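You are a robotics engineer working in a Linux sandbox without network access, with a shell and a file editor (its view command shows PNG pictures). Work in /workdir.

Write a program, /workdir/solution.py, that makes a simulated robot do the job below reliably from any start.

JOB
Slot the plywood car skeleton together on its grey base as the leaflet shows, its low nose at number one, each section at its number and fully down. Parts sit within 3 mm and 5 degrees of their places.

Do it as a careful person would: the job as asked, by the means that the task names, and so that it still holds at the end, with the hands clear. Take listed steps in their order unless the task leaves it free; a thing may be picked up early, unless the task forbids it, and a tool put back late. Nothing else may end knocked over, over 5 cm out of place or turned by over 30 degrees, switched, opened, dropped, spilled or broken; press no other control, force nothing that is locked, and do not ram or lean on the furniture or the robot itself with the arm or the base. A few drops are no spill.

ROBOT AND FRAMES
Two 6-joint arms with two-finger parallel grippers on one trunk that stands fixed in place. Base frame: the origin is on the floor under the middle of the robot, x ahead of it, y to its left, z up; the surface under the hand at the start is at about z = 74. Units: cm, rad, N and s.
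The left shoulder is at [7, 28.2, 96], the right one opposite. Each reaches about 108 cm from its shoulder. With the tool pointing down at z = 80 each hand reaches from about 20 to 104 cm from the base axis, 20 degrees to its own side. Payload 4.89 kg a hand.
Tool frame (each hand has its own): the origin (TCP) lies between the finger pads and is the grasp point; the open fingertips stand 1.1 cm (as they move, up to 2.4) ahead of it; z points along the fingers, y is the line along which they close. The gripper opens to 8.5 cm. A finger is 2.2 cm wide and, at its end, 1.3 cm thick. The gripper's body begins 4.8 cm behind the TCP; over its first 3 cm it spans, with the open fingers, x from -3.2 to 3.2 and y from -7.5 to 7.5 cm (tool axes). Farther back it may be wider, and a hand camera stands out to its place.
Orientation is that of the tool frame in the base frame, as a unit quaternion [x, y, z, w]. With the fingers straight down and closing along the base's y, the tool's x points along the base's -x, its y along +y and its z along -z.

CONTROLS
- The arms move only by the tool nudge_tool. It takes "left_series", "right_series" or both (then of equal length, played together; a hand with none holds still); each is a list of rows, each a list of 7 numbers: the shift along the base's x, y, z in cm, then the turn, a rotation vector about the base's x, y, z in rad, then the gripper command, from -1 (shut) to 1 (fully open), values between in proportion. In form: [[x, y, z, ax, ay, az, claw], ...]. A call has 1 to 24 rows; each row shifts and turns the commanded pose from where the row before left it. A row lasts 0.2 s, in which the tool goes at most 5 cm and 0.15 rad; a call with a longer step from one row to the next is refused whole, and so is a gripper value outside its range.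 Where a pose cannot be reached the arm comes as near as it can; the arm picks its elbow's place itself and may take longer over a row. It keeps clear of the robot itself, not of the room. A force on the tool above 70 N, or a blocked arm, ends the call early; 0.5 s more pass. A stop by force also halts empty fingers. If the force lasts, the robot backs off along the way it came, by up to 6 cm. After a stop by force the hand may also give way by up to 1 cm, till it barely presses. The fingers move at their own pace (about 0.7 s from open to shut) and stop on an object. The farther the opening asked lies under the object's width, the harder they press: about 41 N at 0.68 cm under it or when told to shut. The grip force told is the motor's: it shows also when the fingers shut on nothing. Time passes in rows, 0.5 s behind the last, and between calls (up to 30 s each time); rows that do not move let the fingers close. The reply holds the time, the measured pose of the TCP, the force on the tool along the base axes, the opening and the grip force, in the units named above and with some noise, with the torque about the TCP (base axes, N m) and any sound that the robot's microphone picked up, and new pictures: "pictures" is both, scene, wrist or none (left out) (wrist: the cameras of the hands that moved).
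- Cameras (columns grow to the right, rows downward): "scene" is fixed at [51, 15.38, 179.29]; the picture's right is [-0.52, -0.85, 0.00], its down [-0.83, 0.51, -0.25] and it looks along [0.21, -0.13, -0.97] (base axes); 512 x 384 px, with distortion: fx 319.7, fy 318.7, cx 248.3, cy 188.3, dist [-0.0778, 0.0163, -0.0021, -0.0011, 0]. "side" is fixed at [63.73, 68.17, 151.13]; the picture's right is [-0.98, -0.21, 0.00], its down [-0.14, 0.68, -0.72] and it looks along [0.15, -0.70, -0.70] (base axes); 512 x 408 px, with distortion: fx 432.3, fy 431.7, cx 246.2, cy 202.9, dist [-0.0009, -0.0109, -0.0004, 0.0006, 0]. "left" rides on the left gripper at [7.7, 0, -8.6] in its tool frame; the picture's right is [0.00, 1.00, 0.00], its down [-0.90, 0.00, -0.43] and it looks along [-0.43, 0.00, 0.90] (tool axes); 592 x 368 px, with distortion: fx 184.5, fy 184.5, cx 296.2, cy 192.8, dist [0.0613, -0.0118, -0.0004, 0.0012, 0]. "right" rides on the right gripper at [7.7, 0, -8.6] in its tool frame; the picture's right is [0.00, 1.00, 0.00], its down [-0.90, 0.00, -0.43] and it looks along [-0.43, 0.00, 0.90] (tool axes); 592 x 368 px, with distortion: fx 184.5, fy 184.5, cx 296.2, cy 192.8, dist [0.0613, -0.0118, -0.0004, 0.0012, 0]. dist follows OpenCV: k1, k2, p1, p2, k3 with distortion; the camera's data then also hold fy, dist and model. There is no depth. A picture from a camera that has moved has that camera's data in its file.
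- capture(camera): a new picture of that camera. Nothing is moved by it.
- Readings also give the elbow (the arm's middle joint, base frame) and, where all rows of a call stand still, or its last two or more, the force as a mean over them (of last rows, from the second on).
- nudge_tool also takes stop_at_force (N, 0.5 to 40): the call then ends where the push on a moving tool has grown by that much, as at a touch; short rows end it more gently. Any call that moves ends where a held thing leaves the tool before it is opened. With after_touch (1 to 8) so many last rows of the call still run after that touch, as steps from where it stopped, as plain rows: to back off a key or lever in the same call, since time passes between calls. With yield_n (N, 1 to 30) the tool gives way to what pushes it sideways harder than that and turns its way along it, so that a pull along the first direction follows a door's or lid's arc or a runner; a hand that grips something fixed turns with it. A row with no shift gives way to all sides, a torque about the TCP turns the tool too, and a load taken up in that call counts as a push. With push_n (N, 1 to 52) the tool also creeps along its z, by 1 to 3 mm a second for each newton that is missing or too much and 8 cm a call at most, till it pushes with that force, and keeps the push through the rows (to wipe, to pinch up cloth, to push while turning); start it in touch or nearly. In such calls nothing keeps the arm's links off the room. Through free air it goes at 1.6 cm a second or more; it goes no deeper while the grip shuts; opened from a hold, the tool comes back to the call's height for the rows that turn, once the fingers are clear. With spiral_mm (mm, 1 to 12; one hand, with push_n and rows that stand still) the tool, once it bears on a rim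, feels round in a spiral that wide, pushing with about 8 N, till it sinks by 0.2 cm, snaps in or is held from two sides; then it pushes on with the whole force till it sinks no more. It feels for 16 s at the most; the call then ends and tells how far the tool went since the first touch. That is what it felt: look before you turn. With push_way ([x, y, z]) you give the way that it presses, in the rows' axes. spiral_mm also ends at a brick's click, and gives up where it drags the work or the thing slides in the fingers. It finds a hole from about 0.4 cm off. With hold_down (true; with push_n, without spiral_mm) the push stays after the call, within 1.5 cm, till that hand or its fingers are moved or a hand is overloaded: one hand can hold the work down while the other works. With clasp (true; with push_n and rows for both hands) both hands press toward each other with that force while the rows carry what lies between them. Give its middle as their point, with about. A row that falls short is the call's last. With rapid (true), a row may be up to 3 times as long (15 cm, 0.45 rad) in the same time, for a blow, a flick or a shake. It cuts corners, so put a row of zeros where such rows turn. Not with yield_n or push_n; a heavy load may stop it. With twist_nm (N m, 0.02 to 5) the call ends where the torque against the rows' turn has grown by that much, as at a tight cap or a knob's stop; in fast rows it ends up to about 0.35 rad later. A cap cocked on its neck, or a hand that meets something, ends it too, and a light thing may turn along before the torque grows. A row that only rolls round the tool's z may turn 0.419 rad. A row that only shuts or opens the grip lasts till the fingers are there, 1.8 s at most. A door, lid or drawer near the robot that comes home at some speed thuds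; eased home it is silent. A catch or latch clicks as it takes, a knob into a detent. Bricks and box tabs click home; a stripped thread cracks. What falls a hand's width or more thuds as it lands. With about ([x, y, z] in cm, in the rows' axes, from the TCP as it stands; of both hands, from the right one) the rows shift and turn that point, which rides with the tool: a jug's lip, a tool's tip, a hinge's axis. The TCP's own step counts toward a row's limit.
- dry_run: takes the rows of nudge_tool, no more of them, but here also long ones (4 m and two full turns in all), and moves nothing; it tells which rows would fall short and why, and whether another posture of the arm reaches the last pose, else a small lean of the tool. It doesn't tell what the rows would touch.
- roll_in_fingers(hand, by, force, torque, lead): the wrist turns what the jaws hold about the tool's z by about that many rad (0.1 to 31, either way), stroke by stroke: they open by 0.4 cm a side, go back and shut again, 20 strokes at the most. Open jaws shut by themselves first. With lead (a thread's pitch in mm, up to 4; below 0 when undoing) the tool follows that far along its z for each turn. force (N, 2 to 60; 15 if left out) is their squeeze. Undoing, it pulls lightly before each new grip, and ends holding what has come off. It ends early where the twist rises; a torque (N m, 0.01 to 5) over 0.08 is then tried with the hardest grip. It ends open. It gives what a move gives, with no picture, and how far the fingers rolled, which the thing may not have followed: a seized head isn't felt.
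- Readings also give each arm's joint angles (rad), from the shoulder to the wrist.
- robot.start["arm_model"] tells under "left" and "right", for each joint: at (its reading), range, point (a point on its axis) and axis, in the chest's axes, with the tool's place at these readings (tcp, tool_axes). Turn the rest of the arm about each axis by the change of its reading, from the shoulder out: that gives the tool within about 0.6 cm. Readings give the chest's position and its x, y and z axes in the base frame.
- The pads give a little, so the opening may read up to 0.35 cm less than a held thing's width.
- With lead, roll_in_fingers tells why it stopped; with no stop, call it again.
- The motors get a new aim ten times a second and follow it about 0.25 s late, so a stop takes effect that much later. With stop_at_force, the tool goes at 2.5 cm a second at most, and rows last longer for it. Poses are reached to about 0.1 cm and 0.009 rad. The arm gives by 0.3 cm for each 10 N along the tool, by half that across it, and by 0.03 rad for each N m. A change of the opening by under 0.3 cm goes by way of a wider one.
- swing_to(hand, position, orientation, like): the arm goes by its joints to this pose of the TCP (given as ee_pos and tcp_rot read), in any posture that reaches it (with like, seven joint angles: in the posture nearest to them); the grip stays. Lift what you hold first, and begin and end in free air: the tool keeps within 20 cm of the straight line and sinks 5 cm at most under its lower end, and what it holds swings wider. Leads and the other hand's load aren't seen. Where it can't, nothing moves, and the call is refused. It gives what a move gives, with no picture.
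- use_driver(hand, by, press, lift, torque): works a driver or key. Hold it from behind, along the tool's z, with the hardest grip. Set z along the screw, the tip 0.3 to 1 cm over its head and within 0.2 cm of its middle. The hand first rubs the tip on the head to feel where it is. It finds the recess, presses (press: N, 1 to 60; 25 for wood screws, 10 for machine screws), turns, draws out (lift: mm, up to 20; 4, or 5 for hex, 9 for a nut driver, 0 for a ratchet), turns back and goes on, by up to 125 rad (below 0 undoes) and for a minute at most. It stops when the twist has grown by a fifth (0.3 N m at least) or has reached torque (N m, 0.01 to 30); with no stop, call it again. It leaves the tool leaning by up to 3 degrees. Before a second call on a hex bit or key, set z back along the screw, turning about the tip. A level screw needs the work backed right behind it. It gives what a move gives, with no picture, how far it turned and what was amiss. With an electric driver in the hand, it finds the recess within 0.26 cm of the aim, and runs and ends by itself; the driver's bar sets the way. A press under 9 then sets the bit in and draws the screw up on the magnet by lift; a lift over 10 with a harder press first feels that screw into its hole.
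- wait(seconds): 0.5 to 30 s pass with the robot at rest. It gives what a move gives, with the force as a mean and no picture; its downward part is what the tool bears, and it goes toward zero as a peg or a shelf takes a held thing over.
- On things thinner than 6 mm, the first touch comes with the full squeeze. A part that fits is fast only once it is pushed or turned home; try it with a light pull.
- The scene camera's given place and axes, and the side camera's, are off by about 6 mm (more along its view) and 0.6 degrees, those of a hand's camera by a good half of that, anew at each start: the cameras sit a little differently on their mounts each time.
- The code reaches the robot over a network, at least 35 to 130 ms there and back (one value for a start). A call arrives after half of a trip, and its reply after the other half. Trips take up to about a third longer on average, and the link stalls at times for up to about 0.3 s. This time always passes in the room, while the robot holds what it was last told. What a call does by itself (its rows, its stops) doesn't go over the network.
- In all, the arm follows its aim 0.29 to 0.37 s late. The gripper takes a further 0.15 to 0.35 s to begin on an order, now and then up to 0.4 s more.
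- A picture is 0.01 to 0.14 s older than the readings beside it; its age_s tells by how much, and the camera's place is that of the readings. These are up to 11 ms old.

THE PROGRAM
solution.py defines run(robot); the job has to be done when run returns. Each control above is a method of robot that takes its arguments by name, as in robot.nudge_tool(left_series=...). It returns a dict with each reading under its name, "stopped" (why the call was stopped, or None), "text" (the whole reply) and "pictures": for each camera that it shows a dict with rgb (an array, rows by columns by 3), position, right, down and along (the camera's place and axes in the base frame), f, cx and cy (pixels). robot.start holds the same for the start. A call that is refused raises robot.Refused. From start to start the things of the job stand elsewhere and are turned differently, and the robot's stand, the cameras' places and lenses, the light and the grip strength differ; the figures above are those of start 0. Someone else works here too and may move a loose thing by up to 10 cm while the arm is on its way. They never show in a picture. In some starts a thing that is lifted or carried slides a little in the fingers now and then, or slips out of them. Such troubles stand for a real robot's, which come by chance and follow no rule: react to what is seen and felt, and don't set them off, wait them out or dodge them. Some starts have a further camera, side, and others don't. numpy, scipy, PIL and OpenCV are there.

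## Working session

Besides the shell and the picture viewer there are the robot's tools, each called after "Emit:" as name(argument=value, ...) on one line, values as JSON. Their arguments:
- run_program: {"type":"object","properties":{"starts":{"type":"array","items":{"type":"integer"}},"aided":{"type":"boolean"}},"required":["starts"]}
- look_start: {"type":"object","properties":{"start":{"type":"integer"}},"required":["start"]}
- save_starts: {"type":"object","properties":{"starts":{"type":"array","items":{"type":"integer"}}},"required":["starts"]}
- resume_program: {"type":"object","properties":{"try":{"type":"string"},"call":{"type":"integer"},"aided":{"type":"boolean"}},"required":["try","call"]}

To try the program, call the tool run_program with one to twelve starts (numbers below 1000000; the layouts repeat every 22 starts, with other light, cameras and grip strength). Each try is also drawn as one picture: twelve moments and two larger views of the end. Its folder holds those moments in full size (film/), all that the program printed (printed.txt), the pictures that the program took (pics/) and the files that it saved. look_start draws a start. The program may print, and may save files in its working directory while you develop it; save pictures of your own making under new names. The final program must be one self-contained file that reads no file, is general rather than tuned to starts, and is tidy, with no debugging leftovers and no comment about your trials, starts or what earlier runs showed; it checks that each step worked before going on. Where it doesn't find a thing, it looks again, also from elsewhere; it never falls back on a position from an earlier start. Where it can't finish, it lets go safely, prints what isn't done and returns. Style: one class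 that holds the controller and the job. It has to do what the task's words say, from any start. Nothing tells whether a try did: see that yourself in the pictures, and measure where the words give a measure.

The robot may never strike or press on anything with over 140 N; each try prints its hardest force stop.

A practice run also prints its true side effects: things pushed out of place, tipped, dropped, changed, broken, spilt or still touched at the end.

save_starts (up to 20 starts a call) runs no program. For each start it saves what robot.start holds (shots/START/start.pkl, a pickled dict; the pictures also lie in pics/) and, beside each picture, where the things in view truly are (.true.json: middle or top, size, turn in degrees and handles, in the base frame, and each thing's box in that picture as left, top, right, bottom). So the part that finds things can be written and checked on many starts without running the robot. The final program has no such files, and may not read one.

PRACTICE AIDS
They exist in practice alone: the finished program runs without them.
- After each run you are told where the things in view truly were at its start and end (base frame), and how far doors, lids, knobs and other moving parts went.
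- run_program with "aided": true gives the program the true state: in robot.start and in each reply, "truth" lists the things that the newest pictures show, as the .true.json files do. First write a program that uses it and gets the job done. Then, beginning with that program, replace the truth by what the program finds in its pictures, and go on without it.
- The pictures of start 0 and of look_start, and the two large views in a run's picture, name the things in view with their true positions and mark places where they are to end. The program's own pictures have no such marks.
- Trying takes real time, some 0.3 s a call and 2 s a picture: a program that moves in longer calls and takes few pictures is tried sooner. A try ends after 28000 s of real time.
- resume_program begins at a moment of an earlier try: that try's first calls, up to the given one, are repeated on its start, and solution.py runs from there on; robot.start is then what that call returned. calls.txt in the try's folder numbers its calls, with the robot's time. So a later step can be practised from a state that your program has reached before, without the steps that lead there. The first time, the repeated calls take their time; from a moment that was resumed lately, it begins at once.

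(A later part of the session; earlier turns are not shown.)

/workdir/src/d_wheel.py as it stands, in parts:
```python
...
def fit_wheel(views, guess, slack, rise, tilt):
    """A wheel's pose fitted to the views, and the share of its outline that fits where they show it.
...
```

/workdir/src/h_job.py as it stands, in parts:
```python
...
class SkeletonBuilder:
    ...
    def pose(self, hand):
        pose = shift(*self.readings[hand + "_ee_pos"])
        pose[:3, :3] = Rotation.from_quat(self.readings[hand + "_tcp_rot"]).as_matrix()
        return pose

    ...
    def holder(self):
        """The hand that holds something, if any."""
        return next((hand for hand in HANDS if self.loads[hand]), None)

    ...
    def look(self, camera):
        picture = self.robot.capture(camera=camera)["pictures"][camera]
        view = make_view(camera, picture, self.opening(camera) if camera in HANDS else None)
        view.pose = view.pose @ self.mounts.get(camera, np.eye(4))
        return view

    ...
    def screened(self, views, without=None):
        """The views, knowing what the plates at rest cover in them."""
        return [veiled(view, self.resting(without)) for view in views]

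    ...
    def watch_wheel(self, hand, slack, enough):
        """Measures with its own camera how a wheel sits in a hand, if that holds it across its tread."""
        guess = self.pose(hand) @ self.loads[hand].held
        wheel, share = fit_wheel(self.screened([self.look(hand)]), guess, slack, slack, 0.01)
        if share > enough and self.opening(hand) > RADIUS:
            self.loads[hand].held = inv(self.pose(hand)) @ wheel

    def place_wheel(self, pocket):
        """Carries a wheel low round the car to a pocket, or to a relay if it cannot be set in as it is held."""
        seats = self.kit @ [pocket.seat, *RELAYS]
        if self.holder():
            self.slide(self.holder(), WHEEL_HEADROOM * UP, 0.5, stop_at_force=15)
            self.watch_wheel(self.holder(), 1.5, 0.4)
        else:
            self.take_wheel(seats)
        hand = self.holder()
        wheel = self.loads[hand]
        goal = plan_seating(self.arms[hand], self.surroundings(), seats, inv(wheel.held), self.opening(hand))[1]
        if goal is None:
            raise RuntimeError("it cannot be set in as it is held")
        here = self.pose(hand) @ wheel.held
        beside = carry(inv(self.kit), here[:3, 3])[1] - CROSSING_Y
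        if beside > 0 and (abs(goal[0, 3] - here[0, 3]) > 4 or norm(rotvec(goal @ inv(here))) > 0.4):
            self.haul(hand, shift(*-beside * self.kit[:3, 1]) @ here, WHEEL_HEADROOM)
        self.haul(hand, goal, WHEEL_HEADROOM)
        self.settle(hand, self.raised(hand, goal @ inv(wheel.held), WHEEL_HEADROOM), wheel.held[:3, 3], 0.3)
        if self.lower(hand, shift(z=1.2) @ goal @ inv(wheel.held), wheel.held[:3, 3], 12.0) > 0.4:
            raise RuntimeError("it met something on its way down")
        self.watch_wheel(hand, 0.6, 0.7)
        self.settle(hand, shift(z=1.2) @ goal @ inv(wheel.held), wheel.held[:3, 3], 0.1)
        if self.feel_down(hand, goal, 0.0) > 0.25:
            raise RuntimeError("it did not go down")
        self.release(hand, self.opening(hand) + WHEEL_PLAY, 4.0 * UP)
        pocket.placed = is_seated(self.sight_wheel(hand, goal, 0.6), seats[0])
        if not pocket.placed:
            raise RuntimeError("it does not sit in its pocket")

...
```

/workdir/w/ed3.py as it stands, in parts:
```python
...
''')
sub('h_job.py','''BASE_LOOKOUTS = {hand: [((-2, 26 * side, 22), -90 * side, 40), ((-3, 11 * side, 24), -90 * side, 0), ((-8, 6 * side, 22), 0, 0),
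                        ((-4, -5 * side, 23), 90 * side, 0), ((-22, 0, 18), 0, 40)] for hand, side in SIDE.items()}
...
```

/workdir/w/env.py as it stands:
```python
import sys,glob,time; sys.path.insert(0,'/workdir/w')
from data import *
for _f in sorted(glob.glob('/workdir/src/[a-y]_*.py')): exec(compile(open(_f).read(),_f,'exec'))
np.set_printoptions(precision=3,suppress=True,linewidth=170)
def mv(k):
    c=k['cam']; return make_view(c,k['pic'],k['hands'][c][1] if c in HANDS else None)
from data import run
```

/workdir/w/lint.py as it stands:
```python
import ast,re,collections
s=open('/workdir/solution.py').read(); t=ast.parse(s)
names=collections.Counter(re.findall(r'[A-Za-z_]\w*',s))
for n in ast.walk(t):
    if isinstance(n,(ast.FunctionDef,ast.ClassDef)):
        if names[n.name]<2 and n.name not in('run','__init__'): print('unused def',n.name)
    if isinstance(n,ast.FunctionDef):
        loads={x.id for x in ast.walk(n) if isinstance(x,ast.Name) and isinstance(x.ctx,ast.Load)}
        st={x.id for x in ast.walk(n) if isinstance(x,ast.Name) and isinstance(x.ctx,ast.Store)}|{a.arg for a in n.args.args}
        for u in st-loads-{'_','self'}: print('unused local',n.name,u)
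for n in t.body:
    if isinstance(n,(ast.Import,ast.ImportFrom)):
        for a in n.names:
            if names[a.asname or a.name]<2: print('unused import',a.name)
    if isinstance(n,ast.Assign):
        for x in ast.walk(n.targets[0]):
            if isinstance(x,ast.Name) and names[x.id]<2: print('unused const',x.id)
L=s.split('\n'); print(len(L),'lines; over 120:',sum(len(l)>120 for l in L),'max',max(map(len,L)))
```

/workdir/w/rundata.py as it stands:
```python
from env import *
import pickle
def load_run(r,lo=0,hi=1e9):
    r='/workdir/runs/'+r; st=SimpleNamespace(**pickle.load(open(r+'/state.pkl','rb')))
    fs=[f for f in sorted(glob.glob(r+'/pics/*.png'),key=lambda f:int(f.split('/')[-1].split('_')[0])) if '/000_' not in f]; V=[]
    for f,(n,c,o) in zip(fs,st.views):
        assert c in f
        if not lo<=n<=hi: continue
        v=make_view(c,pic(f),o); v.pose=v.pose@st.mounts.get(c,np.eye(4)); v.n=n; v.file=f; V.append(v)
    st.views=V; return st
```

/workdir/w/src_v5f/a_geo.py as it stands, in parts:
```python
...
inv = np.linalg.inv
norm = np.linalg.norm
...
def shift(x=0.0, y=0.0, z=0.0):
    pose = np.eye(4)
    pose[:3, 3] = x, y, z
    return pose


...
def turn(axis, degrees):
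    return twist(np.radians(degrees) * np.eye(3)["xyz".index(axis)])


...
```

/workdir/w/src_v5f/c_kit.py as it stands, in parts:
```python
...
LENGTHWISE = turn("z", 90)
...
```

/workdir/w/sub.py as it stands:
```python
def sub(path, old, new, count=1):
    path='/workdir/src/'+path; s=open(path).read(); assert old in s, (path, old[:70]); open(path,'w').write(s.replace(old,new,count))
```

```bash
cd /workdir && sed -n '296,340p' runs/036_start116/log.txt | cut -c1-210; sed -n '400,430p' runs/036_start116/log.txt | cut -c1-210
```

```text
   plan_wheel (1s) cost=1.5 width=5.4 gape=7.2 lean=20 hand=right index=27 grip [-0.    0.19  1.08] [ 0.   -0.17 -0.98]
#156 t356 R n5 d[0.   0.   8.04] r0.000 g6.3  -> [  7.84 -10.65  15.66] F[0.2, -0.6, -0.3] T[-0.02, 0.04, 0.03] o6.31 0.1N
#157 t361 R n23 d[ 13.77 -16.07  -0.09] r2.682 g7.2  -> [ 21.27 -26.75  15.71] F[0.0, 0.9, -0.2] T[0.03, 0.0, 0.01] o7.18 0.1N
#158 t362 R n2 d[ 0.95 -0.72 -0.2 ] r0.127 g7.2  -> [ 22.29 -27.41  15.61] F[0.0, 0.8, 0.0] T[0.01, -0.03, 0.02] o7.18 0.0N
#159 capture right
   fit_wheel  share 1.0 moved [ 0.03  0.01 -0.  ] [ 0.04  0.   -0.37]  at [ 22.39 -27.38   1.48] x[-0.33, 0.94, -0.0] y[-0.94, -0.33, 0.0] z[0.0, 0.0, 1.0]
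#160 t367 R n17 d[-0.08 -0.04 -8.05] r0.000 g7.2 {'stop_at_force': 5} -> [ 22.26 -27.39   7.54] F[0.5, 0.3, 0.6] T[0.02, 0.05, -0.02] o7.18 0.0N
#161 capture right
   fit_wheel  share 1.0 moved [-0.01 -0.01  0.  ] [ 0.27 -0.   -0.45]  at [ 22.41 -27.39   1.48] x[-0.32, 0.95, -0.0] y[-0.95, -0.32, 0.01] z[0.01, 0.0, 1.0]
#162 t368 R n2 d[-0.03 -0.06  0.03] r0.015 g7.2  -> [ 22.21 -27.6    7.54] F[-0.1, -1.6, 0.3] T[0.02, 0.0, 0.01] o7.18 0.0N
#163 t370 R n5 d[ 0.01  0.14 -2.18] r0.000 g7.2 {'stop_at_force': 5} -> [ 22.26 -27.41   5.34] F[-0.1, 0.1, 0.2] T[0.01, 0.02, 0.0] o7.18 0.1N
#164 t372 R n6 d[-0.04 -0.05 -2.78] r0.000 g7.2 {'stop_at_force': 5} -> [ 22.28 -27.51   2.57] F[0.7, 0.1, 0.0] T[-0.01, 0.01, -0.01] o7.18 0.0N
#165 t374 R n1 d[0. 0. 0.] r0.000 g4.2  -> [ 22.28 -27.5    2.6 ] F[0.14, -0.25, 0.35] T[0.01, -0.02, -0.02] o5.35 43.6N
#166 t376 R n6 d[0.  0.  2.8] r0.000 g4.2 {'stop_at_force': 15} -> [ 22.35 -27.5    5.41] F[-0.1, 0.8, -0.4] T[-0.01, 0.01, 0.0] o5.35 43.4N
#167 t387 R n23 d[-24.42   0.02   0.  ] r0.281 g4.2 {'stop_at_force': 5} -> [ -2.   -27.31   5.43] F[0.0, -0.3, -0.5] T[0.0, 0.02, 0.01] o5.35 43.6N
#168 t405 R n23 d[-3.6  37.81  0.59] r0.045 g4.2 {'stop_at_force': 5} -> [-5.55 10.29  5.77] F[-0.6, 0.9, 0.4] T[0.02, -0.01, -0.02] o5.35 43.3N
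#169 t406 R n2 d[-0.01  0.2  -0.75] r0.000 g4.2 {'stop_at_force': 5} -> [-5.51 10.57  5.07] F[0.2, -0.5, 0.2] T[0.03, 0.0, -0.02] o5.35 43.1N
#170 capture right
   fit_wheel  share 0.42 moved [ 0.03 -0.8  -0.9 ] [-0.35 -0.   -0.35]  at [-4.55 10.61  3.06] x[0.01, 1.0, 0.0] y[-1.0, 0.01, -0.01] z[-0.01, -0.0, 1.0]
#171 t408 R n3 d[ 0.   0.  -0.3] r0.000 g4.2  -> [-5.52 10.55  4.76] F[-0.22, 0.09, -0.23] T[0.01, 0.0, 0.01] o5.35 43.2N
#172 t409 R n3 d[ 0.   0.  -0.3] r0.000 g4.2  -> [-5.51 10.57  4.64] F[-0.75, -0.65, 2.92] T[-0.02, -0.01, 0.02] o5.35 43.3N
#173 t410 R n3 d[-0.01 -0.01 -0.3 ] r0.000 g4.2  -> [-5.52 10.58  4.63] F[-0.85, -0.5, 6.96] T[-0.04, -0.01, -0.01] o5.35 43.3N
#174 t412 R n3 d[-0.02 -0.   -0.3 ] r0.000 g4.2  -> [-5.56 10.61  4.61] F[0.11, -1.44, 11.88] T[-0.05, -0.11, -0.01] o5.35 43.0N
!! place_wheel RuntimeError('it did not go down')
== place_wheel the near front wheel
#175 t413 R n3 d[0.  0.  1.4] r0.000 g4.2 {'stop_at_force': 15} -> [-5.58 10.58  5.18] F[-0.6, -0.3, 0.4] T[0.01, 0.01, 0.0] o5.35 43.7N
#176 capture right
   fit_wheel  share 0.43 moved [ 0.08 -0.82 -0.89] [-0.25  0.   -1.31]  at [-4.6  10.67  3.18] x[0.02, 1.0, 0.0] y[-1.0, 0.02, -0.0] z[-0.0, -0.0, 1.0]
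#177 t415 R n3 d[-0.79 -0.18  1.73] r0.025 g4.2 {'stop_at_force': 5} -> [-6.39 10.39  7.04] F[-0.2, 0.2, -0.1] T[-0.02, -0.02, 0.03] o5.35 43.2N
#178 t417 R n3 d[ 0.01  0.03 -1.13] r0.000 g4.2 {'stop_at_force': 5} -> [-6.39 10.37  5.99] F[0.3, 0.1, -0.6] T[-0.02, 0.0, 0.0] o5.35 43.0N
#179 capture right
   fit_wheel  share 0.54 moved [-0.02  0.33  0.42] [-0.12  0.    0.88]  at [-5.75 10.44  4.4 ] x[-0.01, 1.0, -0.01] y[-1.0, -0.01, -0.01] z[-0.01, 0.01, 1.0]
#180 t418 R n3 d[ 0.   0.  -0.3] r0.000 g4.2  -> [-6.38 10.39  5.76] F[-0.05, 0.0, -0.21] T[-0.01, 0.0, 0.0] o5.35 43.3N
#181 t420 R n3 d[ 0.   0.  -0.3] r0.000 g4.2  -> [-6.45 10.48  5.38] F[-0.25, -0.03, 0.11] T[-0.02, 0.02, 0.0] o5.35 42.9N
#182 t421 R n3 d[ 0.   0.  -0.3] r0.000 g4.2  -> [-6.45 10.46  5.08] F[0.05, 0.15, -0.12] T[0.0, 0.0, 0.03] o5.35 43.2N
#183 t423 R n3 d[ 0.   0.  -0.3] r0.000 g4.2  -> [-6.42 10.47  4.83] F[0.01, -0.09, 1.25] T[0.01, 0.02, -0.04] o5.35 43.1N
#184 t424 R n3 d[ 0.    0.   -0.12] r0.000 g4.2  -> [-6.41 10.45  4.82] F[-1.39, 0.72, 3.99] T[0.03, 0.06, 0.01] o5.35 43.3N
#185 t425 R n3 d[-0.04  0.01 -0.11] r0.000 g4.2  -> [-6.41 10.46  4.82] F[-1.0, -0.51, 6.01] T[-0.03, 0.04, 0.01] o5.35 43.3N
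#186 t427 R n3 d[-0.02 -0.   -0.12] r0.000 g4.2  -> [-6.41 10.48  4.82] F[-0.97, -0.92, 7.65] T[-0.04, 0.05, 0.02] o5.35 43.5N
#187 t428 R n3 d[-0.02 -0.02 -0.12] r0.000 g4.2  -> [-6.41 10.51  4.81] F[-1.62, -1.26, 11.0] T[-0.04, 0.08, 0.01] o5.35 43.0N
#188 t430 R n1 d[0. 0. 0.] r0.000 g6.2  -> [-6.42 10.51  4.83] F[0.22, 0.16, 0.18] T[-0.01, -0.04, 0.03] o6.33 0.0N
#189 t431 R n3 d[0. 0. 4.] r0.000 g6.2  -> [-6.45 10.49  8.31] F[-0.6, -0.8, 0.4] T[0.02, 0.01, 0.03] o6.33 0.0N
#190 capture right
   fit_wheel  share 0.21 moved [-0.1  -0.81  0.  ] [ 0.03 -0.   -2.01]  at [-4.59 10.4   2.7 ] x[0.04, 1.0, -0.0] y[-1.0, 0.04, 0.0] z[0.0, 0.0, 1.0]
!! place_wheel RuntimeError('it was not where it had been')
== place_wheel the near front wheel
   plan_wheel (8s) cost=1.2 width=5.4 gape=7.2 lean=20 hand=right index=13 grip [0.   1.63 0.83] [ 0.   -0.64 -0.77]
#211 t499 L n14 d[-11.05  49.63   8.54] r0.610 g8.5  -> [-19.84  40.55  26.12] F[0.3, -0.3, 0.5] T[0.02, -0.01, 0.02] o8.56 0.1N
#212 t504 R n23 d[20.3  14.05 -9.39] r2.331 g7.2  -> [  0.4  -37.43  16.33] F[0.1, -0.3, 0.5] T[-0.02, 0.0, -0.02] o7.2 0.0N
#213 t506 R n3 d[ 2.09  1.34 -0.69] r0.212 g7.2  -> [  2.45 -36.1   15.77] F[-1.2, 0.0, -0.4] T[0.02, 0.0, 0.02] o7.2 0.1N
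#214 capture right
   fit_wheel  share 0.98 moved [0.01 0.   0.03] [0.01 0.   0.02]  at [  3.12 -35.6   -1.28] x[0.64, -0.77, 0.0] y[-0.01, -0.0, 1.0] z[-0.77, -0.64, -0.01]
#215 t511 R n21 d[  0.01  -0.02 -10.43] r0.000 g7.2 {'stop_at_force': 5} -> [  2.58 -36.13   5.31] F[0.8, 0.0, 0.6] T[-0.02, 0.03, 0.03] o7.2 0.2N
#216 capture right
   fit_wheel  share 0.96 moved [-0.01  0.    0.01] [0.01 0.   0.06]  at [  3.11 -35.59  -1.28] x[0.64, -0.77, 0.0] y[-0.01, -0.0, 1.0] z[-0.77, -0.64, -0.01]
#217 t513 R n5 d[-0.13  0.02 -2.16] r0.000 g7.2 {'stop_at_force': 5} -> [  2.42 -36.12   3.11] F[0.1, 0.3, 0.4] T[-0.01, -0.03, -0.03] o7.2 0.0N
#218 t515 R n6 d[ 0.03  0.   -2.77] r0.000 g7.2 {'stop_at_force': 5} -> [  2.44 -36.08   0.2 ] F[-0.1, -0.6, 0.0] T[0.01, 0.02, -0.02] o7.2 0.0N
#219 t517 R n1 d[0. 0. 0.] r0.000 g4.2  -> [  2.43 -36.08   0.22] F[-0.02, 0.04, 0.37] T[-0.01, -0.03, 0.01] o5.41 44.0N
#220 t519 R n6 d[0.  0.  2.8] r0.000 g4.2 {'stop_at_force': 15} -> [  2.59 -36.09   3.03] F[0.7, -0.7, -0.3] T[-0.01, -0.01, 0.01] o5.41 43.5N
#221 t525 R n23 d[-8.05  0.71  0.37] r1.837 g4.2 {'stop_at_force': 5} -> [ -5.41 -35.44   3.43] F[-0.1, 0.1, -0.7] T[0.02, -0.01, -0.01] o5.41 43.7N
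#222 t538 R n23 d[-3.72 24.57  1.19] r0.840 g4.2 {'stop_at_force': 5} -> [ -9.2  -10.77   4.65] F[-0.2, -0.2, -0.2] T[-0.03, 0.0, 0.07] o5.41 43.8N
#223 t543 R n7 d[ 0.08 10.77 -0.03] r0.005 g4.2 {'stop_at_force': 5} -> [-9.08  0.05  4.54] F[0.2, 0.0, 0.0] T[0.05, 0.02, 0.0] o5.41 43.9N
#224 t544 R n1 d[-0.02 -0.05  0.18] r0.000 g4.2 {'stop_at_force': 5} -> [-9.15 -0.03  4.87] F[0.5, 0.3, 0.2] T[-0.01, -0.02, -0.03] o5.41 43.4N
#225 capture right
   fit_wheel  share 1.0 moved [-0.01 -0.02 -0.04] [ 0.16 -0.   -0.94]  at [-7.62 -0.03  4.  ] x[0.01, 1.0, 0.0] y[-1.0, 0.01, 0.01] z[0.01, -0.0, 1.0]
#226 t546 R n2 d[ 0.02  0.02 -0.11] r0.016 g4.2  -> [-9.08 -0.1   4.75] F[1.2, -0.4, -0.7] T[0.0, 0.0, -0.01] o5.41 43.5N
#227 t546 R n1 d[-0.05  0.09  0.  ] r0.000 g4.2 {'stop_at_force': 5} -> [-9.16 -0.02  4.75] F[0.2, 0.5, -0.7] T[-0.03, 0.02, 0.01] o5.41 44.1N
#228 t548 R n3 d[ 0.   0.  -0.3] r0.000 g4.2  -> [-9.23  0.05  4.43] F[0.09, 0.18, -0.09] T[0.01, 0.01, -0.01] o5.41 43.6N
#229 t549 R n3 d[ 0.   0.  -0.3] r0.000 g4.2  -> [-9.15  0.11  4.23] F[0.11, 0.11, -0.26] T[0.02, -0.03, -0.03] o5.41 44.0N
#230 t551 R n3 d[ 0.   0.  -0.3] r0.000 g4.2  -> [-9.17  0.12  3.9 ] F[0.12, 0.09, -0.48] T[-0.02, 0.02, 0.0] o5.41 44.0N
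#231 t552 R n3 d[ 0.   0.  -0.3] r0.000 g4.2  -> [-9.08  0.04  3.6 ] F[-0.03, -0.09, -0.18] T[-0.02, 0.01, 0.01] o5.41 43.9N
#232 t554 R n1 d[0. 0. 0.] r0.000 g6.3  -> [-9.09  0.04  3.6 ] F[-0.17, -0.01, -0.02] T[-0.03, -0.02, 0.02] o6.33 0.0N
#233 t555 R n3 d[0. 0. 4.] r0.000 g6.3  -> [-9.15  0.13  7.58] F[0.9, 0.0, -0.3] T[0.0, -0.02, 0.03] o6.33 0.1N
#234 capture right
   fit_wheel  share 0.98 moved [-0.03 -0.08  0.01] [ 0.32  0.   -0.08]  at [-7.52 -0.03  2.71] x[0.0, 1.0, -0.0] y[-1.0, 0.0, 0.01] z[0.01, -0.0, 1.0]
!! place_wheel RuntimeError('it does not sit in its pocket')
```

```bash
cd /workdir/w && cat > t120.py <<'EOF'
from rundata import *
st=load_run('036_start116',170,180)
for v in st.views: print(v.n,v.file)
ims=[cv2.resize(cv2.imread(v.file)[120:368,170:420],None,fx=2,fy=2,interpolation=cv2.INTER_CUBIC) for v in st.views]
cv2.imwrite('/workdir/w/t120.png',np.hstack(ims))
EOF
python3 t120.py
```

```text
170 /workdir/runs/036_start116/pics/201_right.png
176 /workdir/runs/036_start116/pics/207_right.png
179 /workdir/runs/036_start116/pics/210_right.png
```

View /workdir/w/t120.png

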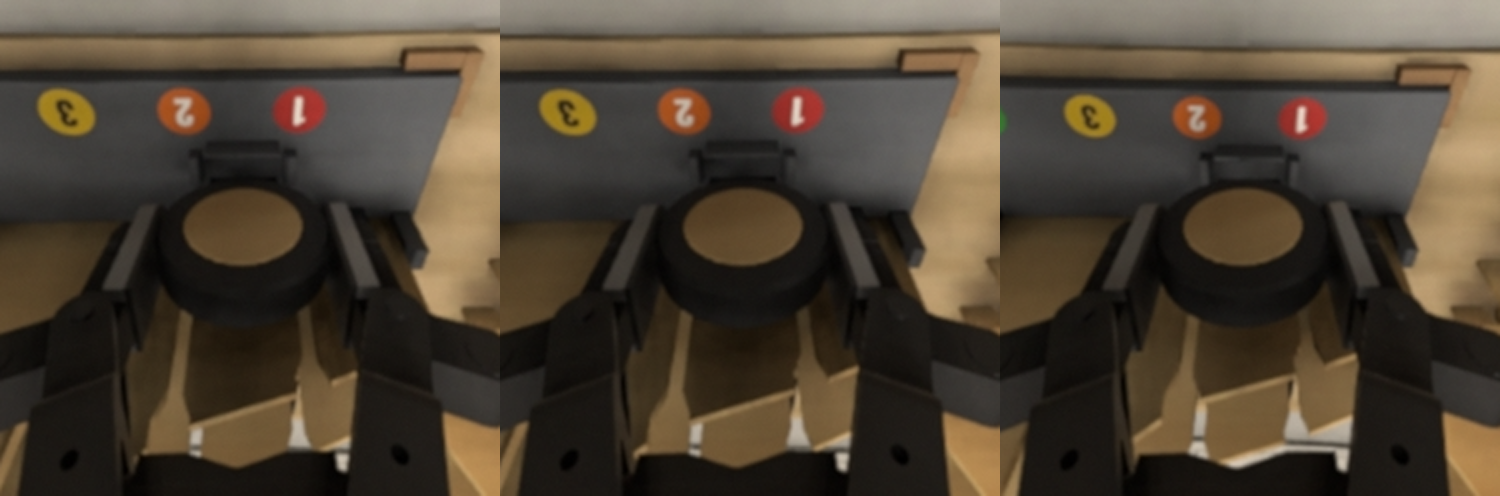

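```bash
cd /workdir/w && cat > t121.py <<'EOF'
from rundata import *
for run_,ns,guesses in (('036_start116',(170,176,179),((-5.35,10.57,3.96),(-5.42,10.58,4.07),(-5.4,10.45,4.0))),):
    st=load_run(run_,ns[0],ns[-1])
    for v,g in zip(st.views,guesses):
        guess=st.kit@shift(*g)@LENGTHWISE
        for slack,tilt in ((0.6,0.01),(0.6,0.1),(0.6,0.3),(1.5,0.3)):
            w,s=fit_wheel([v],guess,slack,slack,tilt)
            k=inv(st.kit)@w
            print(v.n,slack,tilt,round(s,2),k[:3,3],k[:3,1])
        for a in (-30,-20,-10,10,20,30):
            g2=guess@turn('x',a)
            w,s=fit_wheel([v],g2,0.6,0.6,0.1)
            k=inv(st.kit)@w
            print('   ',v.n,a,round(s,2),k[:3,3],k[:3,1])
EOF
python3 t121.py
```

```text
170 0.6 0.01 0.39 [-4.533 10.614  3.038] [-1.     0.013 -0.006]
170 0.6 0.1 0.79 [-5.428 10.557  3.921] [-0.99   0.006 -0.139]
170 0.6 0.3 0.79 [-5.438 10.557  3.932] [-0.99   0.006 -0.141]
170 1.5 0.3 0.79 [-5.439 10.556  3.932] [-0.99   0.005 -0.142]
    170 -30 0.81 [-5.466 10.554  3.961] [-0.989  0.006 -0.149]
    170 -20 0.81 [-5.456 10.555  3.949] [-0.989  0.005 -0.146]
    170 -10 0.81 [-5.44  10.556  3.934] [-0.99   0.006 -0.142]
    170 10 0.79 [-5.415 10.558  3.907] [-0.991  0.006 -0.135]
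    170 20 0.44 [-6.065 10.615  4.914] [-0.993  0.084  0.087]
    170 30 0.31 [-4.787 10.573  3.674] [-0.906  0.093  0.414]
176 0.6 0.01 0.47 [-4.684 10.653  3.262] [-1.     0.019 -0.006]
176 0.6 0.1 0.79 [-5.563 10.607  4.111] [-0.99   0.006 -0.14 ]
176 0.6 0.3 0.79 [-5.57  10.606  4.12 ] [-0.99   0.005 -0.142]
176 1.5 0.3 0.81 [-5.571 10.606  4.121] [-0.99   0.006 -0.142]
    176 -30 0.81 [-5.597 10.604  4.147] [-0.989  0.006 -0.15 ]
    176 -20 0.81 [-5.585 10.605  4.135] [-0.989  0.006 -0.146]
    176 -10 0.79 [-5.572 10.606  4.122] [-0.99   0.006 -0.143]
    176 10 0.76 [-5.546 10.608  4.094] [-0.991  0.007 -0.136]
    176 20 0.25 [-5.566 10.719  4.496] [-0.97   0.17   0.174]
    176 30 0.29 [-4.847 10.634  3.746] [-0.895  0.071  0.441]
179 0.6 0.01 0.53 [-5.726 10.444  4.386] [-1.    -0.007 -0.002]
179 0.6 0.1 0.96 [-6.275 10.358  4.815] [-0.99  -0.013 -0.139]
179 0.6 0.3 0.97 [-6.28  10.359  4.821] [-0.99  -0.013 -0.141]
179 1.5 0.3 0.97 [-6.296 10.357  4.834] [-0.99  -0.013 -0.143]
    179 -30 0.97 [-6.301 10.358  4.843] [-0.989 -0.013 -0.148]
    179 -20 0.97 [-6.291 10.358  4.832] [-0.989 -0.013 -0.145]
    179 -10 0.97 [-6.283 10.359  4.824] [-0.99  -0.013 -0.142]
    179 10 0.96 [-6.265 10.36   4.804] [-0.991 -0.013 -0.135]
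    179 20 0.96 [-6.257 10.359  4.797] [-0.991 -0.013 -0.133]
    179 30 0.26 [-5.223 10.446  4.093] [-0.856  0.082  0.511]
```

```bash
cd /workdir/w && cat > t122.py <<'EOF'
from rundata import *
import re,os
from multiprocessing import Pool
def one(r):
    L=open(f'/workdir/runs/{r}/log.txt').read().split('\n'); out=[]; last=''
    todo=[]
    for i,l in enumerate(L):
        if re.match(r'#\d+ t',l): last=l
        m=re.match(r'#(\d+) capture',l)
        if m and ' g4.2 ' in last and 'fit_wheel' in L[i+1]:
            f=L[i+1]; at=np.array(re.search(r'at \[(.*?)\]',f).group(1).split(),float)
            ax=[np.array(eval(re.search(k+r'(\[[^\]]*,[^\]]*\])',f).group(1))) for k in 'xyz']
            mv=np.array(re.search(r'moved \[(.*?)\]',f).group(1).split(),float)
            T=np.eye(4); T[:3,:3]=Rotation.from_matrix(np.array(ax).T).as_matrix(); T[:3,3]=at
            todo.append((int(m.group(1)),T@shift(*-mv),float(re.search(r'share ([\d.]+)',f).group(1))))
    if not todo: return out
    st=load_run(r,todo[0][0],todo[-1][0]); V={v.n:v for v in st.views}
    for n,T,s0 in todo:
        g=st.kit@T; a,sa=fit_wheel([V[n]],g,0.6,0.6,0.01); b,sb=fit_wheel([V[n]],g,0.6,0.6,0.1)
        d=(inv(a)@b)[:3,3]; ang=np.degrees(norm(np.cross(a[:3,1],b[:3,1])))
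        out.append((r,n,s0,sa,sb,*d,ang))
    return out
runs=[os.path.basename(p) for p in sorted(glob.glob('/workdir/runs/03[46]_start*')) if os.path.exists(p+'/state.pkl')]
with Pool(6) as p: R=[x for o in p.map(one,runs) for x in o]
A=np.array([x[2:] for x in R]); print(len(R))
print('pct share tight',np.percentile(A[:,1],[2,10,50]),'loose',np.percentile(A[:,2],[2,10,50]))
print('abs d',np.percentile(np.abs(A[:,3:]),[50,90,97,100],axis=0))
for x in R:
    if x[-1]>2 or x[3]<0.72 or abs(x[6])>0.1: print(x[0],x[1],np.round(x[2:],2))
EOF
timeout 500 python3 t122.py
```

```text
51
pct share tight [0.435 0.456 0.841] loose [0.42  0.466 0.841]
abs d [[ 0.001  0.014  0.022  0.318]
 [ 0.065  0.818  0.31   9.254]
 [ 0.162  0.885  0.844 12.863]
 [ 0.473  1.068  2.104 13.856]]
036_start100 171 [ 1.    0.46  0.47  0.09  0.71 -0.26 11.01]
036_start101 125 [ 0.94  0.44  0.44  0.05 -0.66 -0.25  9.05]
036_start101 174 [ 0.97  0.46  0.42  0.17  0.85 -0.31 13.34]
036_start102 125 [ 0.83  0.39  0.47  0.03 -0.85 -0.34 11.7 ]
036_start103 175 [ 0.97  0.45  0.46 -0.02  0.12 -0.07  1.49]
036_start105 174 [ 0.97  0.45  0.42  0.15  0.9  -0.31 13.86]
036_start111 152 [ 0.91  0.49  0.3   0.47  1.07  2.1  12.39]
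036_start111 173 [ 0.97  0.46  0.54  0.    0.66 -0.26  9.25]
036_start114 124 [ 0.97  0.54  0.56 -0.03  0.21 -0.09  3.25]
036_start116 121 [ 0.97  0.51  0.49 -0.01  0.16 -0.08  2.5 ]
036_start116 146 [ 0.77  0.76  0.69  0.02 -0.11 -0.1   0.49]
036_start116 170 [ 0.42  0.45  0.78 -0.05  0.82  0.84  7.06]
036_start116 176 [ 0.43  0.46  0.81 -0.06  0.87  0.85  7.75]
036_start116 179 [ 0.54  0.52  0.97 -0.07  0.5   0.4   7.33]
036_start116 225 [ 1.    1.    1.    0.   -0.03 -0.01  2.04]
```

```bash
cd /workdir; grep -n -B3 -A2 "^#171 capture" runs/036_start100/log.txt | cut -c1-200;  grep -n -B3 -A2 "^#121 capture" runs/036_start116/log.txt | cut -c1-200; grep -n -A8 "fit_wheel" src/z_dev.py | head -40
```

```text
303-#168 t386 R n23 d[-0.56 38.41  2.76] r0.398 g4.2 {'stop_at_force': 5} -> [-5.51  2.77  6.7 ] F[0.0, -0.3, -0.6] T[0.01, 0.04, 0.02] o5.36 22.6N
304-#169 t390 R n5 d[ 0.07  7.73 -1.28] r0.007 g4.2 {'stop_at_force': 5} -> [-5.42 10.46  5.35] F[-0.5, -0.4, 0.8] T[0.01, 0.04, -0.01] o5.36 22.1N
305-#170 t392 R n3 d[-0.01  0.04 -1.13] r0.000 g4.2 {'stop_at_force': 5} -> [-5.37 10.47  4.27] F[0.8, -0.5, -0.6] T[0.03, -0.05, -0.01] o5.36 22.3N
306:#171 capture right
307-   fit_wheel  share 1.0 moved [-0.08  0.1  -0.04] [0.   0.   0.51]  at [-5.44 10.39  3.91] x[-0.01, 1.0, 0.01] y[-1.0, -0.01, -0.0] z[-0.0, -0.01, 1.0]
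308-#172 t393 R n1 d[ 0.04  0.11 -0.01] r0.000 g4.2 {'stop_at_force': 5} -> [-5.4  10.56  4.24] F[-0.4, 0.1, 0.1] T[-0.01, -0.02, 0.0] o5.36 22.8N
249-#118 t271 L n23 d[14.51  4.34  2.14] r1.849 g4.2 {'stop_at_force': 5} -> [  6.79 -19.3    7.78] F[0.6, -0.3, -0.6] T[-0.01, 0.01, 0.0] o5.35 43.8N
250-#119 t284 L n17 d[ 0.63 29.8  -1.68] r0.006 g4.2 {'stop_at_force': 5} -> [ 7.54 10.64  6.11] F[0.9, -0.3, -0.4] T[0.01, 0.01, 0.04] o5.35 43.6N
251-#120 t285 L n3 d[-0.09 -0.13 -1.01] r0.000 g4.2 {'stop_at_force': 5} -> [ 7.42 10.39  5.09] F[-0.7, -0.3, 0.0] T[0.01, 0.02, -0.03] o5.35 43.7N
252:#121 capture left
253-   fit_wheel  share 0.97 moved [ 0.01  0.07 -0.05] [0.02 0.   0.61]  at [ 7.43 10.37  3.83] x[0.01, -1.0, 0.01] y[1.0, 0.01, -0.0] z[0.0, 0.01, 1.0]
254-#122 t287 L n2 d[-0.04  0.12  0.07] r0.011 g4.2  -> [ 7.29 10.55  5.09] F[0.2, -0.4, -0.6] T[-0.02, 0.0, 0.04] o5.35 43.7N
51:        if name == 'fit_wheel' and a[-1] == 0.3: return pose, share
52:        if name != 'fit_wheel' or len(vs) == 1 or share > 0.6:
53-            _log(f'   {name} {nm} share {np.round(1.0 * share, 2)} moved {d[:3,3]} {np.degrees(rotvec(d))}', f'misfit {misfit(a[0], pose, guess):.2f}' if nm else '', 'at', _k(pose) if name != 'fit_base' else '')
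54-        if len(vs) <= 3 and outl: _overlay(vs, lambda eye: outl(a, eye), [inv(v.pose) @ pose for v in vs], name[4:])
55-        if name == 'fit_facing':
56-            kit, sh = fit_pose(_B[0].screened(vs), base_outline, _B[0].kit, (1.0, 1.0, 0, 0, 0, 0.03), (0.8, 0.5, 0.3, 0.2, 0.2)); d = inv(_B[0].kit) @ kit
57-            _log(f'     base in that view {sh} {d[:2,3]} {np.degrees(rotvec(d))[2]:.2f}')
58-        return pose, share
59-    globals()[name] = g
60-_wrapfit('fit_facing', lambda a, eye: plate_outline(a[0], eye))
--
63:_wrapfit('fit_wheel', lambda a, eye: wheel_outline(eye))
64-_fb = fit_base
65-def fit_base(views, guess):
66-    kit = _fb(views, guess); d = inv(guess) @ kit
67-    _log(f'   fit_base {"FAILED" if kit is guess else ""} moved {d[:3,3]} {np.degrees(rotvec(d))}'); return kit
68-def _wrapplan(name):
69-    f = globals()[name]
70-    def g(*a, **k):
71-        t = _time.process_time(); p = f(*a, **k)
```

```bash
cd /workdir/w && sed -i 's/V={v.n:v for v in st.views}/V={v.n:veiled(v,st.profiles) for v in st.views}/' t122.py && timeout 500 python3 t122.py
```

```text
multiprocessing.pool.RemoteTraceback: 
"""
Traceback (most recent call last):
  File "/workdir/w/t122.py", line 17, in one
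    st=load_run(r,todo[0][0],todo[-1][0]); V={v.n:veiled(v,st.profiles) for v in st.views}
                                                           ^^^^^^^^^^^
AttributeError: 'types.SimpleNamespace' object has no attribute 'profiles'
"""

The above exception was the direct cause of the following exception:

Traceback (most recent call last):
  File "/workdir/w/t122.py", line 24, in <module>
    with Pool(6) as p: R=[x for o in p.map(one,runs) for x in o]
                                     ~~~~~^^^^^^^^^^
AttributeError: 'types.SimpleNamespace' object has no attribute 'profiles'
```

```bash
cd /workdir/w && grep -n "state.pkl" -B2 -A3 ../src/z_dev.py | cut -c1-220; grep -n -A14 "^def make_profile" ../src/c_kit.py; grep -n -A16 "^def make_plate" ../src/c_kit.py; grep -n -A10 "^def veiled" ../src/*.py
```

```text
98-    finally:
99-        _log('kit', b.kit[:3, 3], rotvec(b.kit)[2])
100:        _pk.dump(dict(kit=b.kit, mounts=b.mounts, arms=b.arms, plates=b.profiles + b.sections, pockets=b.pockets, loose=b.loose_wheels, views=_VIEWS), open('state.pkl', 'wb'))
101-        open('log.txt', 'w').write('\n'.join(_LOG) + '\n')
102-        print('calls', _N[0], 'time', b.readings['time'], *[l[3:100].replace('RuntimeError', '') for l in _LOG if l.startswith(('!! place', '!! insp', '!! put', '!! surv', 'DROP'))][:10], sep=' | ')
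../src/b_see.py:127:def veiled(view, plates):
../src/b_see.py-128-    """The view with the plates standing in the way of what lies behind them."""
../src/b_see.py-129-    faces = [carry(plate.pose, plate.face) for plate in plates] + [np.zeros((0, 3))]
../src/b_see.py-130-    return altered(view, depth=depth_map(view, np.concatenate(faces), 5))
../src/b_see.py-131-
../src/b_see.py-132-
../src/b_see.py-133-def lattice(xs, ys, z=0.0):
../src/b_see.py-134-    return np.stack(np.meshgrid(xs, ys, [z], indexing="ij"), -1)[:, :, 0].astype(float)
../src/b_see.py-135-
../src/b_see.py-136-
../src/b_see.py-137-def circle(count):
```

```bash
cd /workdir/w && sed -i 's/st.profiles/st.plates[:2]/' t122.py && timeout 500 python3 t122.py
```

```text
51
pct share tight [0.461 0.761 0.868] loose [0.75  0.786 0.87 ]
abs d [[0.001 0.014 0.018 0.295]
 [0.004 0.059 0.037 0.796]
 [0.057 0.659 0.621 7.197]
 [0.075 0.867 0.851 7.753]]
036_start116 146 [ 0.77  0.76  0.69  0.02 -0.11 -0.1   0.49]
036_start116 170 [ 0.42  0.45  0.78 -0.05  0.82  0.84  7.06]
036_start116 176 [ 0.43  0.46  0.81 -0.06  0.87  0.85  7.75]
036_start116 179 [ 0.54  0.52  0.97 -0.07  0.5   0.4   7.33]
036_start116 225 [ 1.    1.    1.    0.   -0.03 -0.01  2.04]
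```

```bash
cd /workdir/w && cat > p130.py <<'EOF'
from sub import sub
sub('h_job.py','''        guess = self.pose(hand) @ self.loads[hand].held
        wheel, share = fit_wheel(self.screened([self.look(hand)]), guess, slack, slack, 0.01)
        if share > enough''','''        views, guess = self.screened([self.look(hand)]), self.pose(hand) @ self.loads[hand].held
        slid, pivoted = (fit_wheel(views, guess, slack, slack, tilt) for tilt in (0.01, 0.2))
        wheel, share = pivoted if pivoted[1] > slid[1] + 0.15 else slid
        if share > enough''')
sub('h_job.py','self.watch_wheel(self.holder(), 1.5, 0.4)','self.watch_wheel(self.holder(), 1.5, 0.55)')
sub('h_job.py','''        self.watch_wheel(hand, 0.6, 0.7)
''','''        self.watch_wheel(hand, 0.6, 0.7)
        if norm(np.cross((self.pose(hand) @ wheel.held)[:3, 1], goal[:3, 1])) > 0.07:
            raise RuntimeError("it has turned in the fingers")
''')
EOF
python3 p130.py && cd .. && sed -n '/def attempt/,$p' src/h_job.py && grep -n -A22 "^def plan_seating" src/g_plan.py && ./mk.sh final && python3 w/lint.py && wc -l solution.py && cp -r src w/src_v5g
```

```text
    def attempt(self, step, *arguments):
        """Runs a step; returns what went wrong in it, or None."""
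        try:
            step(*arguments)
        except (RuntimeError, np.linalg.LinAlgError, self.robot.Refused) as setback:
            self.in_doubt = True
            return str(setback)

    def persist(self, step, *arguments):
        """Runs a step until it works, a few times at the most, and tells whether it did."""
        return any(self.attempt(step, *arguments) is None for _ in range(3))

    def advance(self, stage, part):
        """Does the next thing that a part needs. The car is looked over after a setback, and between the stages."""
        load = self.loads.get(self.holder())
        if load and (len(part.setbacks) % 3 == 0 or stage is self.sections and load is not part):
            self.put_back()
        elif not load and stage is not self.pockets and not part.resting:
            self.find_plate(part)
        elif not load and self.in_doubt:
            self.inspect()
        elif not load and self.stuck and stage is self.sections:
            self.clear_way(part)
        else:
            place = self.place_wheel if stage is self.pockets else self.place_plate
            place(part)
            self.in_doubt, self.stuck = all(each.placed for each in stage), False

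    def unfinished(self):
        """The parts that are not in place, each with its stage, in the leaflet's order."""
        stages = self.profiles, self.pockets, self.sections
        return [(stage, part) for stage in stages for part in stage if not part.placed]

    def assemble(self):
        for _ in range(MOST_STEPS):
            if not self.unfinished():
                return
            stage, part = self.unfinished()[0]
            if setback := self.attempt(self.advance, stage, part):
                self.stuck = setback in part.setbacks and setback.startswith("the fingers")
                part.setbacks.append(setback)
                if len(part.setbacks) == MOST_SETBACKS:
                    return

    def build(self):
        if self.persist(self.survey):
            self.assemble()
        else:
            print("The base was not found.")
        self.persist(self.put_back)
        for hand in HANDS:
            self.persist(self.park, hand)
        for _, part in self.unfinished():
            print(f"Not done: {part.name} is not in place.", *(f"Last try: {last}." for last in part.setbacks[-1:]))


def run(robot):
    SkeletonBuilder(robot).build()
224:def plan_seating(arm, solids, seats, grip, width):
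225-    """The cost of standing a wheel on the first of the seats that its grip allows, and its frame there."""
226-    upright = turn("y", np.degrees(np.arctan2(grip[0, 2], -grip[2, 2])))
227-    hold = SimpleNamespace(grip=grip, width=width, gape=width + WHEEL_PLAY, lean=20)
228-    for index, seat in enumerate(seats):
229-        stances = [seat @ turn("z", flip) @ upright for flip in (0, 180)]
230-        cost, frame = min((wheel_approach(arm, solids, stance, hold) for stance in stances), key=first)
231-        if frame is not None:
232-            return cost + (index > 0) * DETOUR_COST + 2 * index, frame
233-    return np.inf, None
234-
235-
236-def plan_wheel(arms, solids, wheels, seats, tried):
237-    """The best wheel, hand and hold for the seats, or None. A wheel that is in the way of the first seat goes first."""
238-    holds = {lying: list(wheel_holds(lying)) for lying in (False, True)}
239-
240-    @lru_cache(None)
241-    def seating(hand, lying, index):
242-        return plan_seating(arms[hand], solids, seats, holds[lying][index].grip, holds[lying][index].width)[0]
243-
244-    def complete(plan):
245-        cost = seating(plan.hand, is_lying(plan.wheel), plan.index)
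246-        if cost == np.inf:
1897 solution.py
1898 lines; over 120: 0 max 120
1897 solution.py
```

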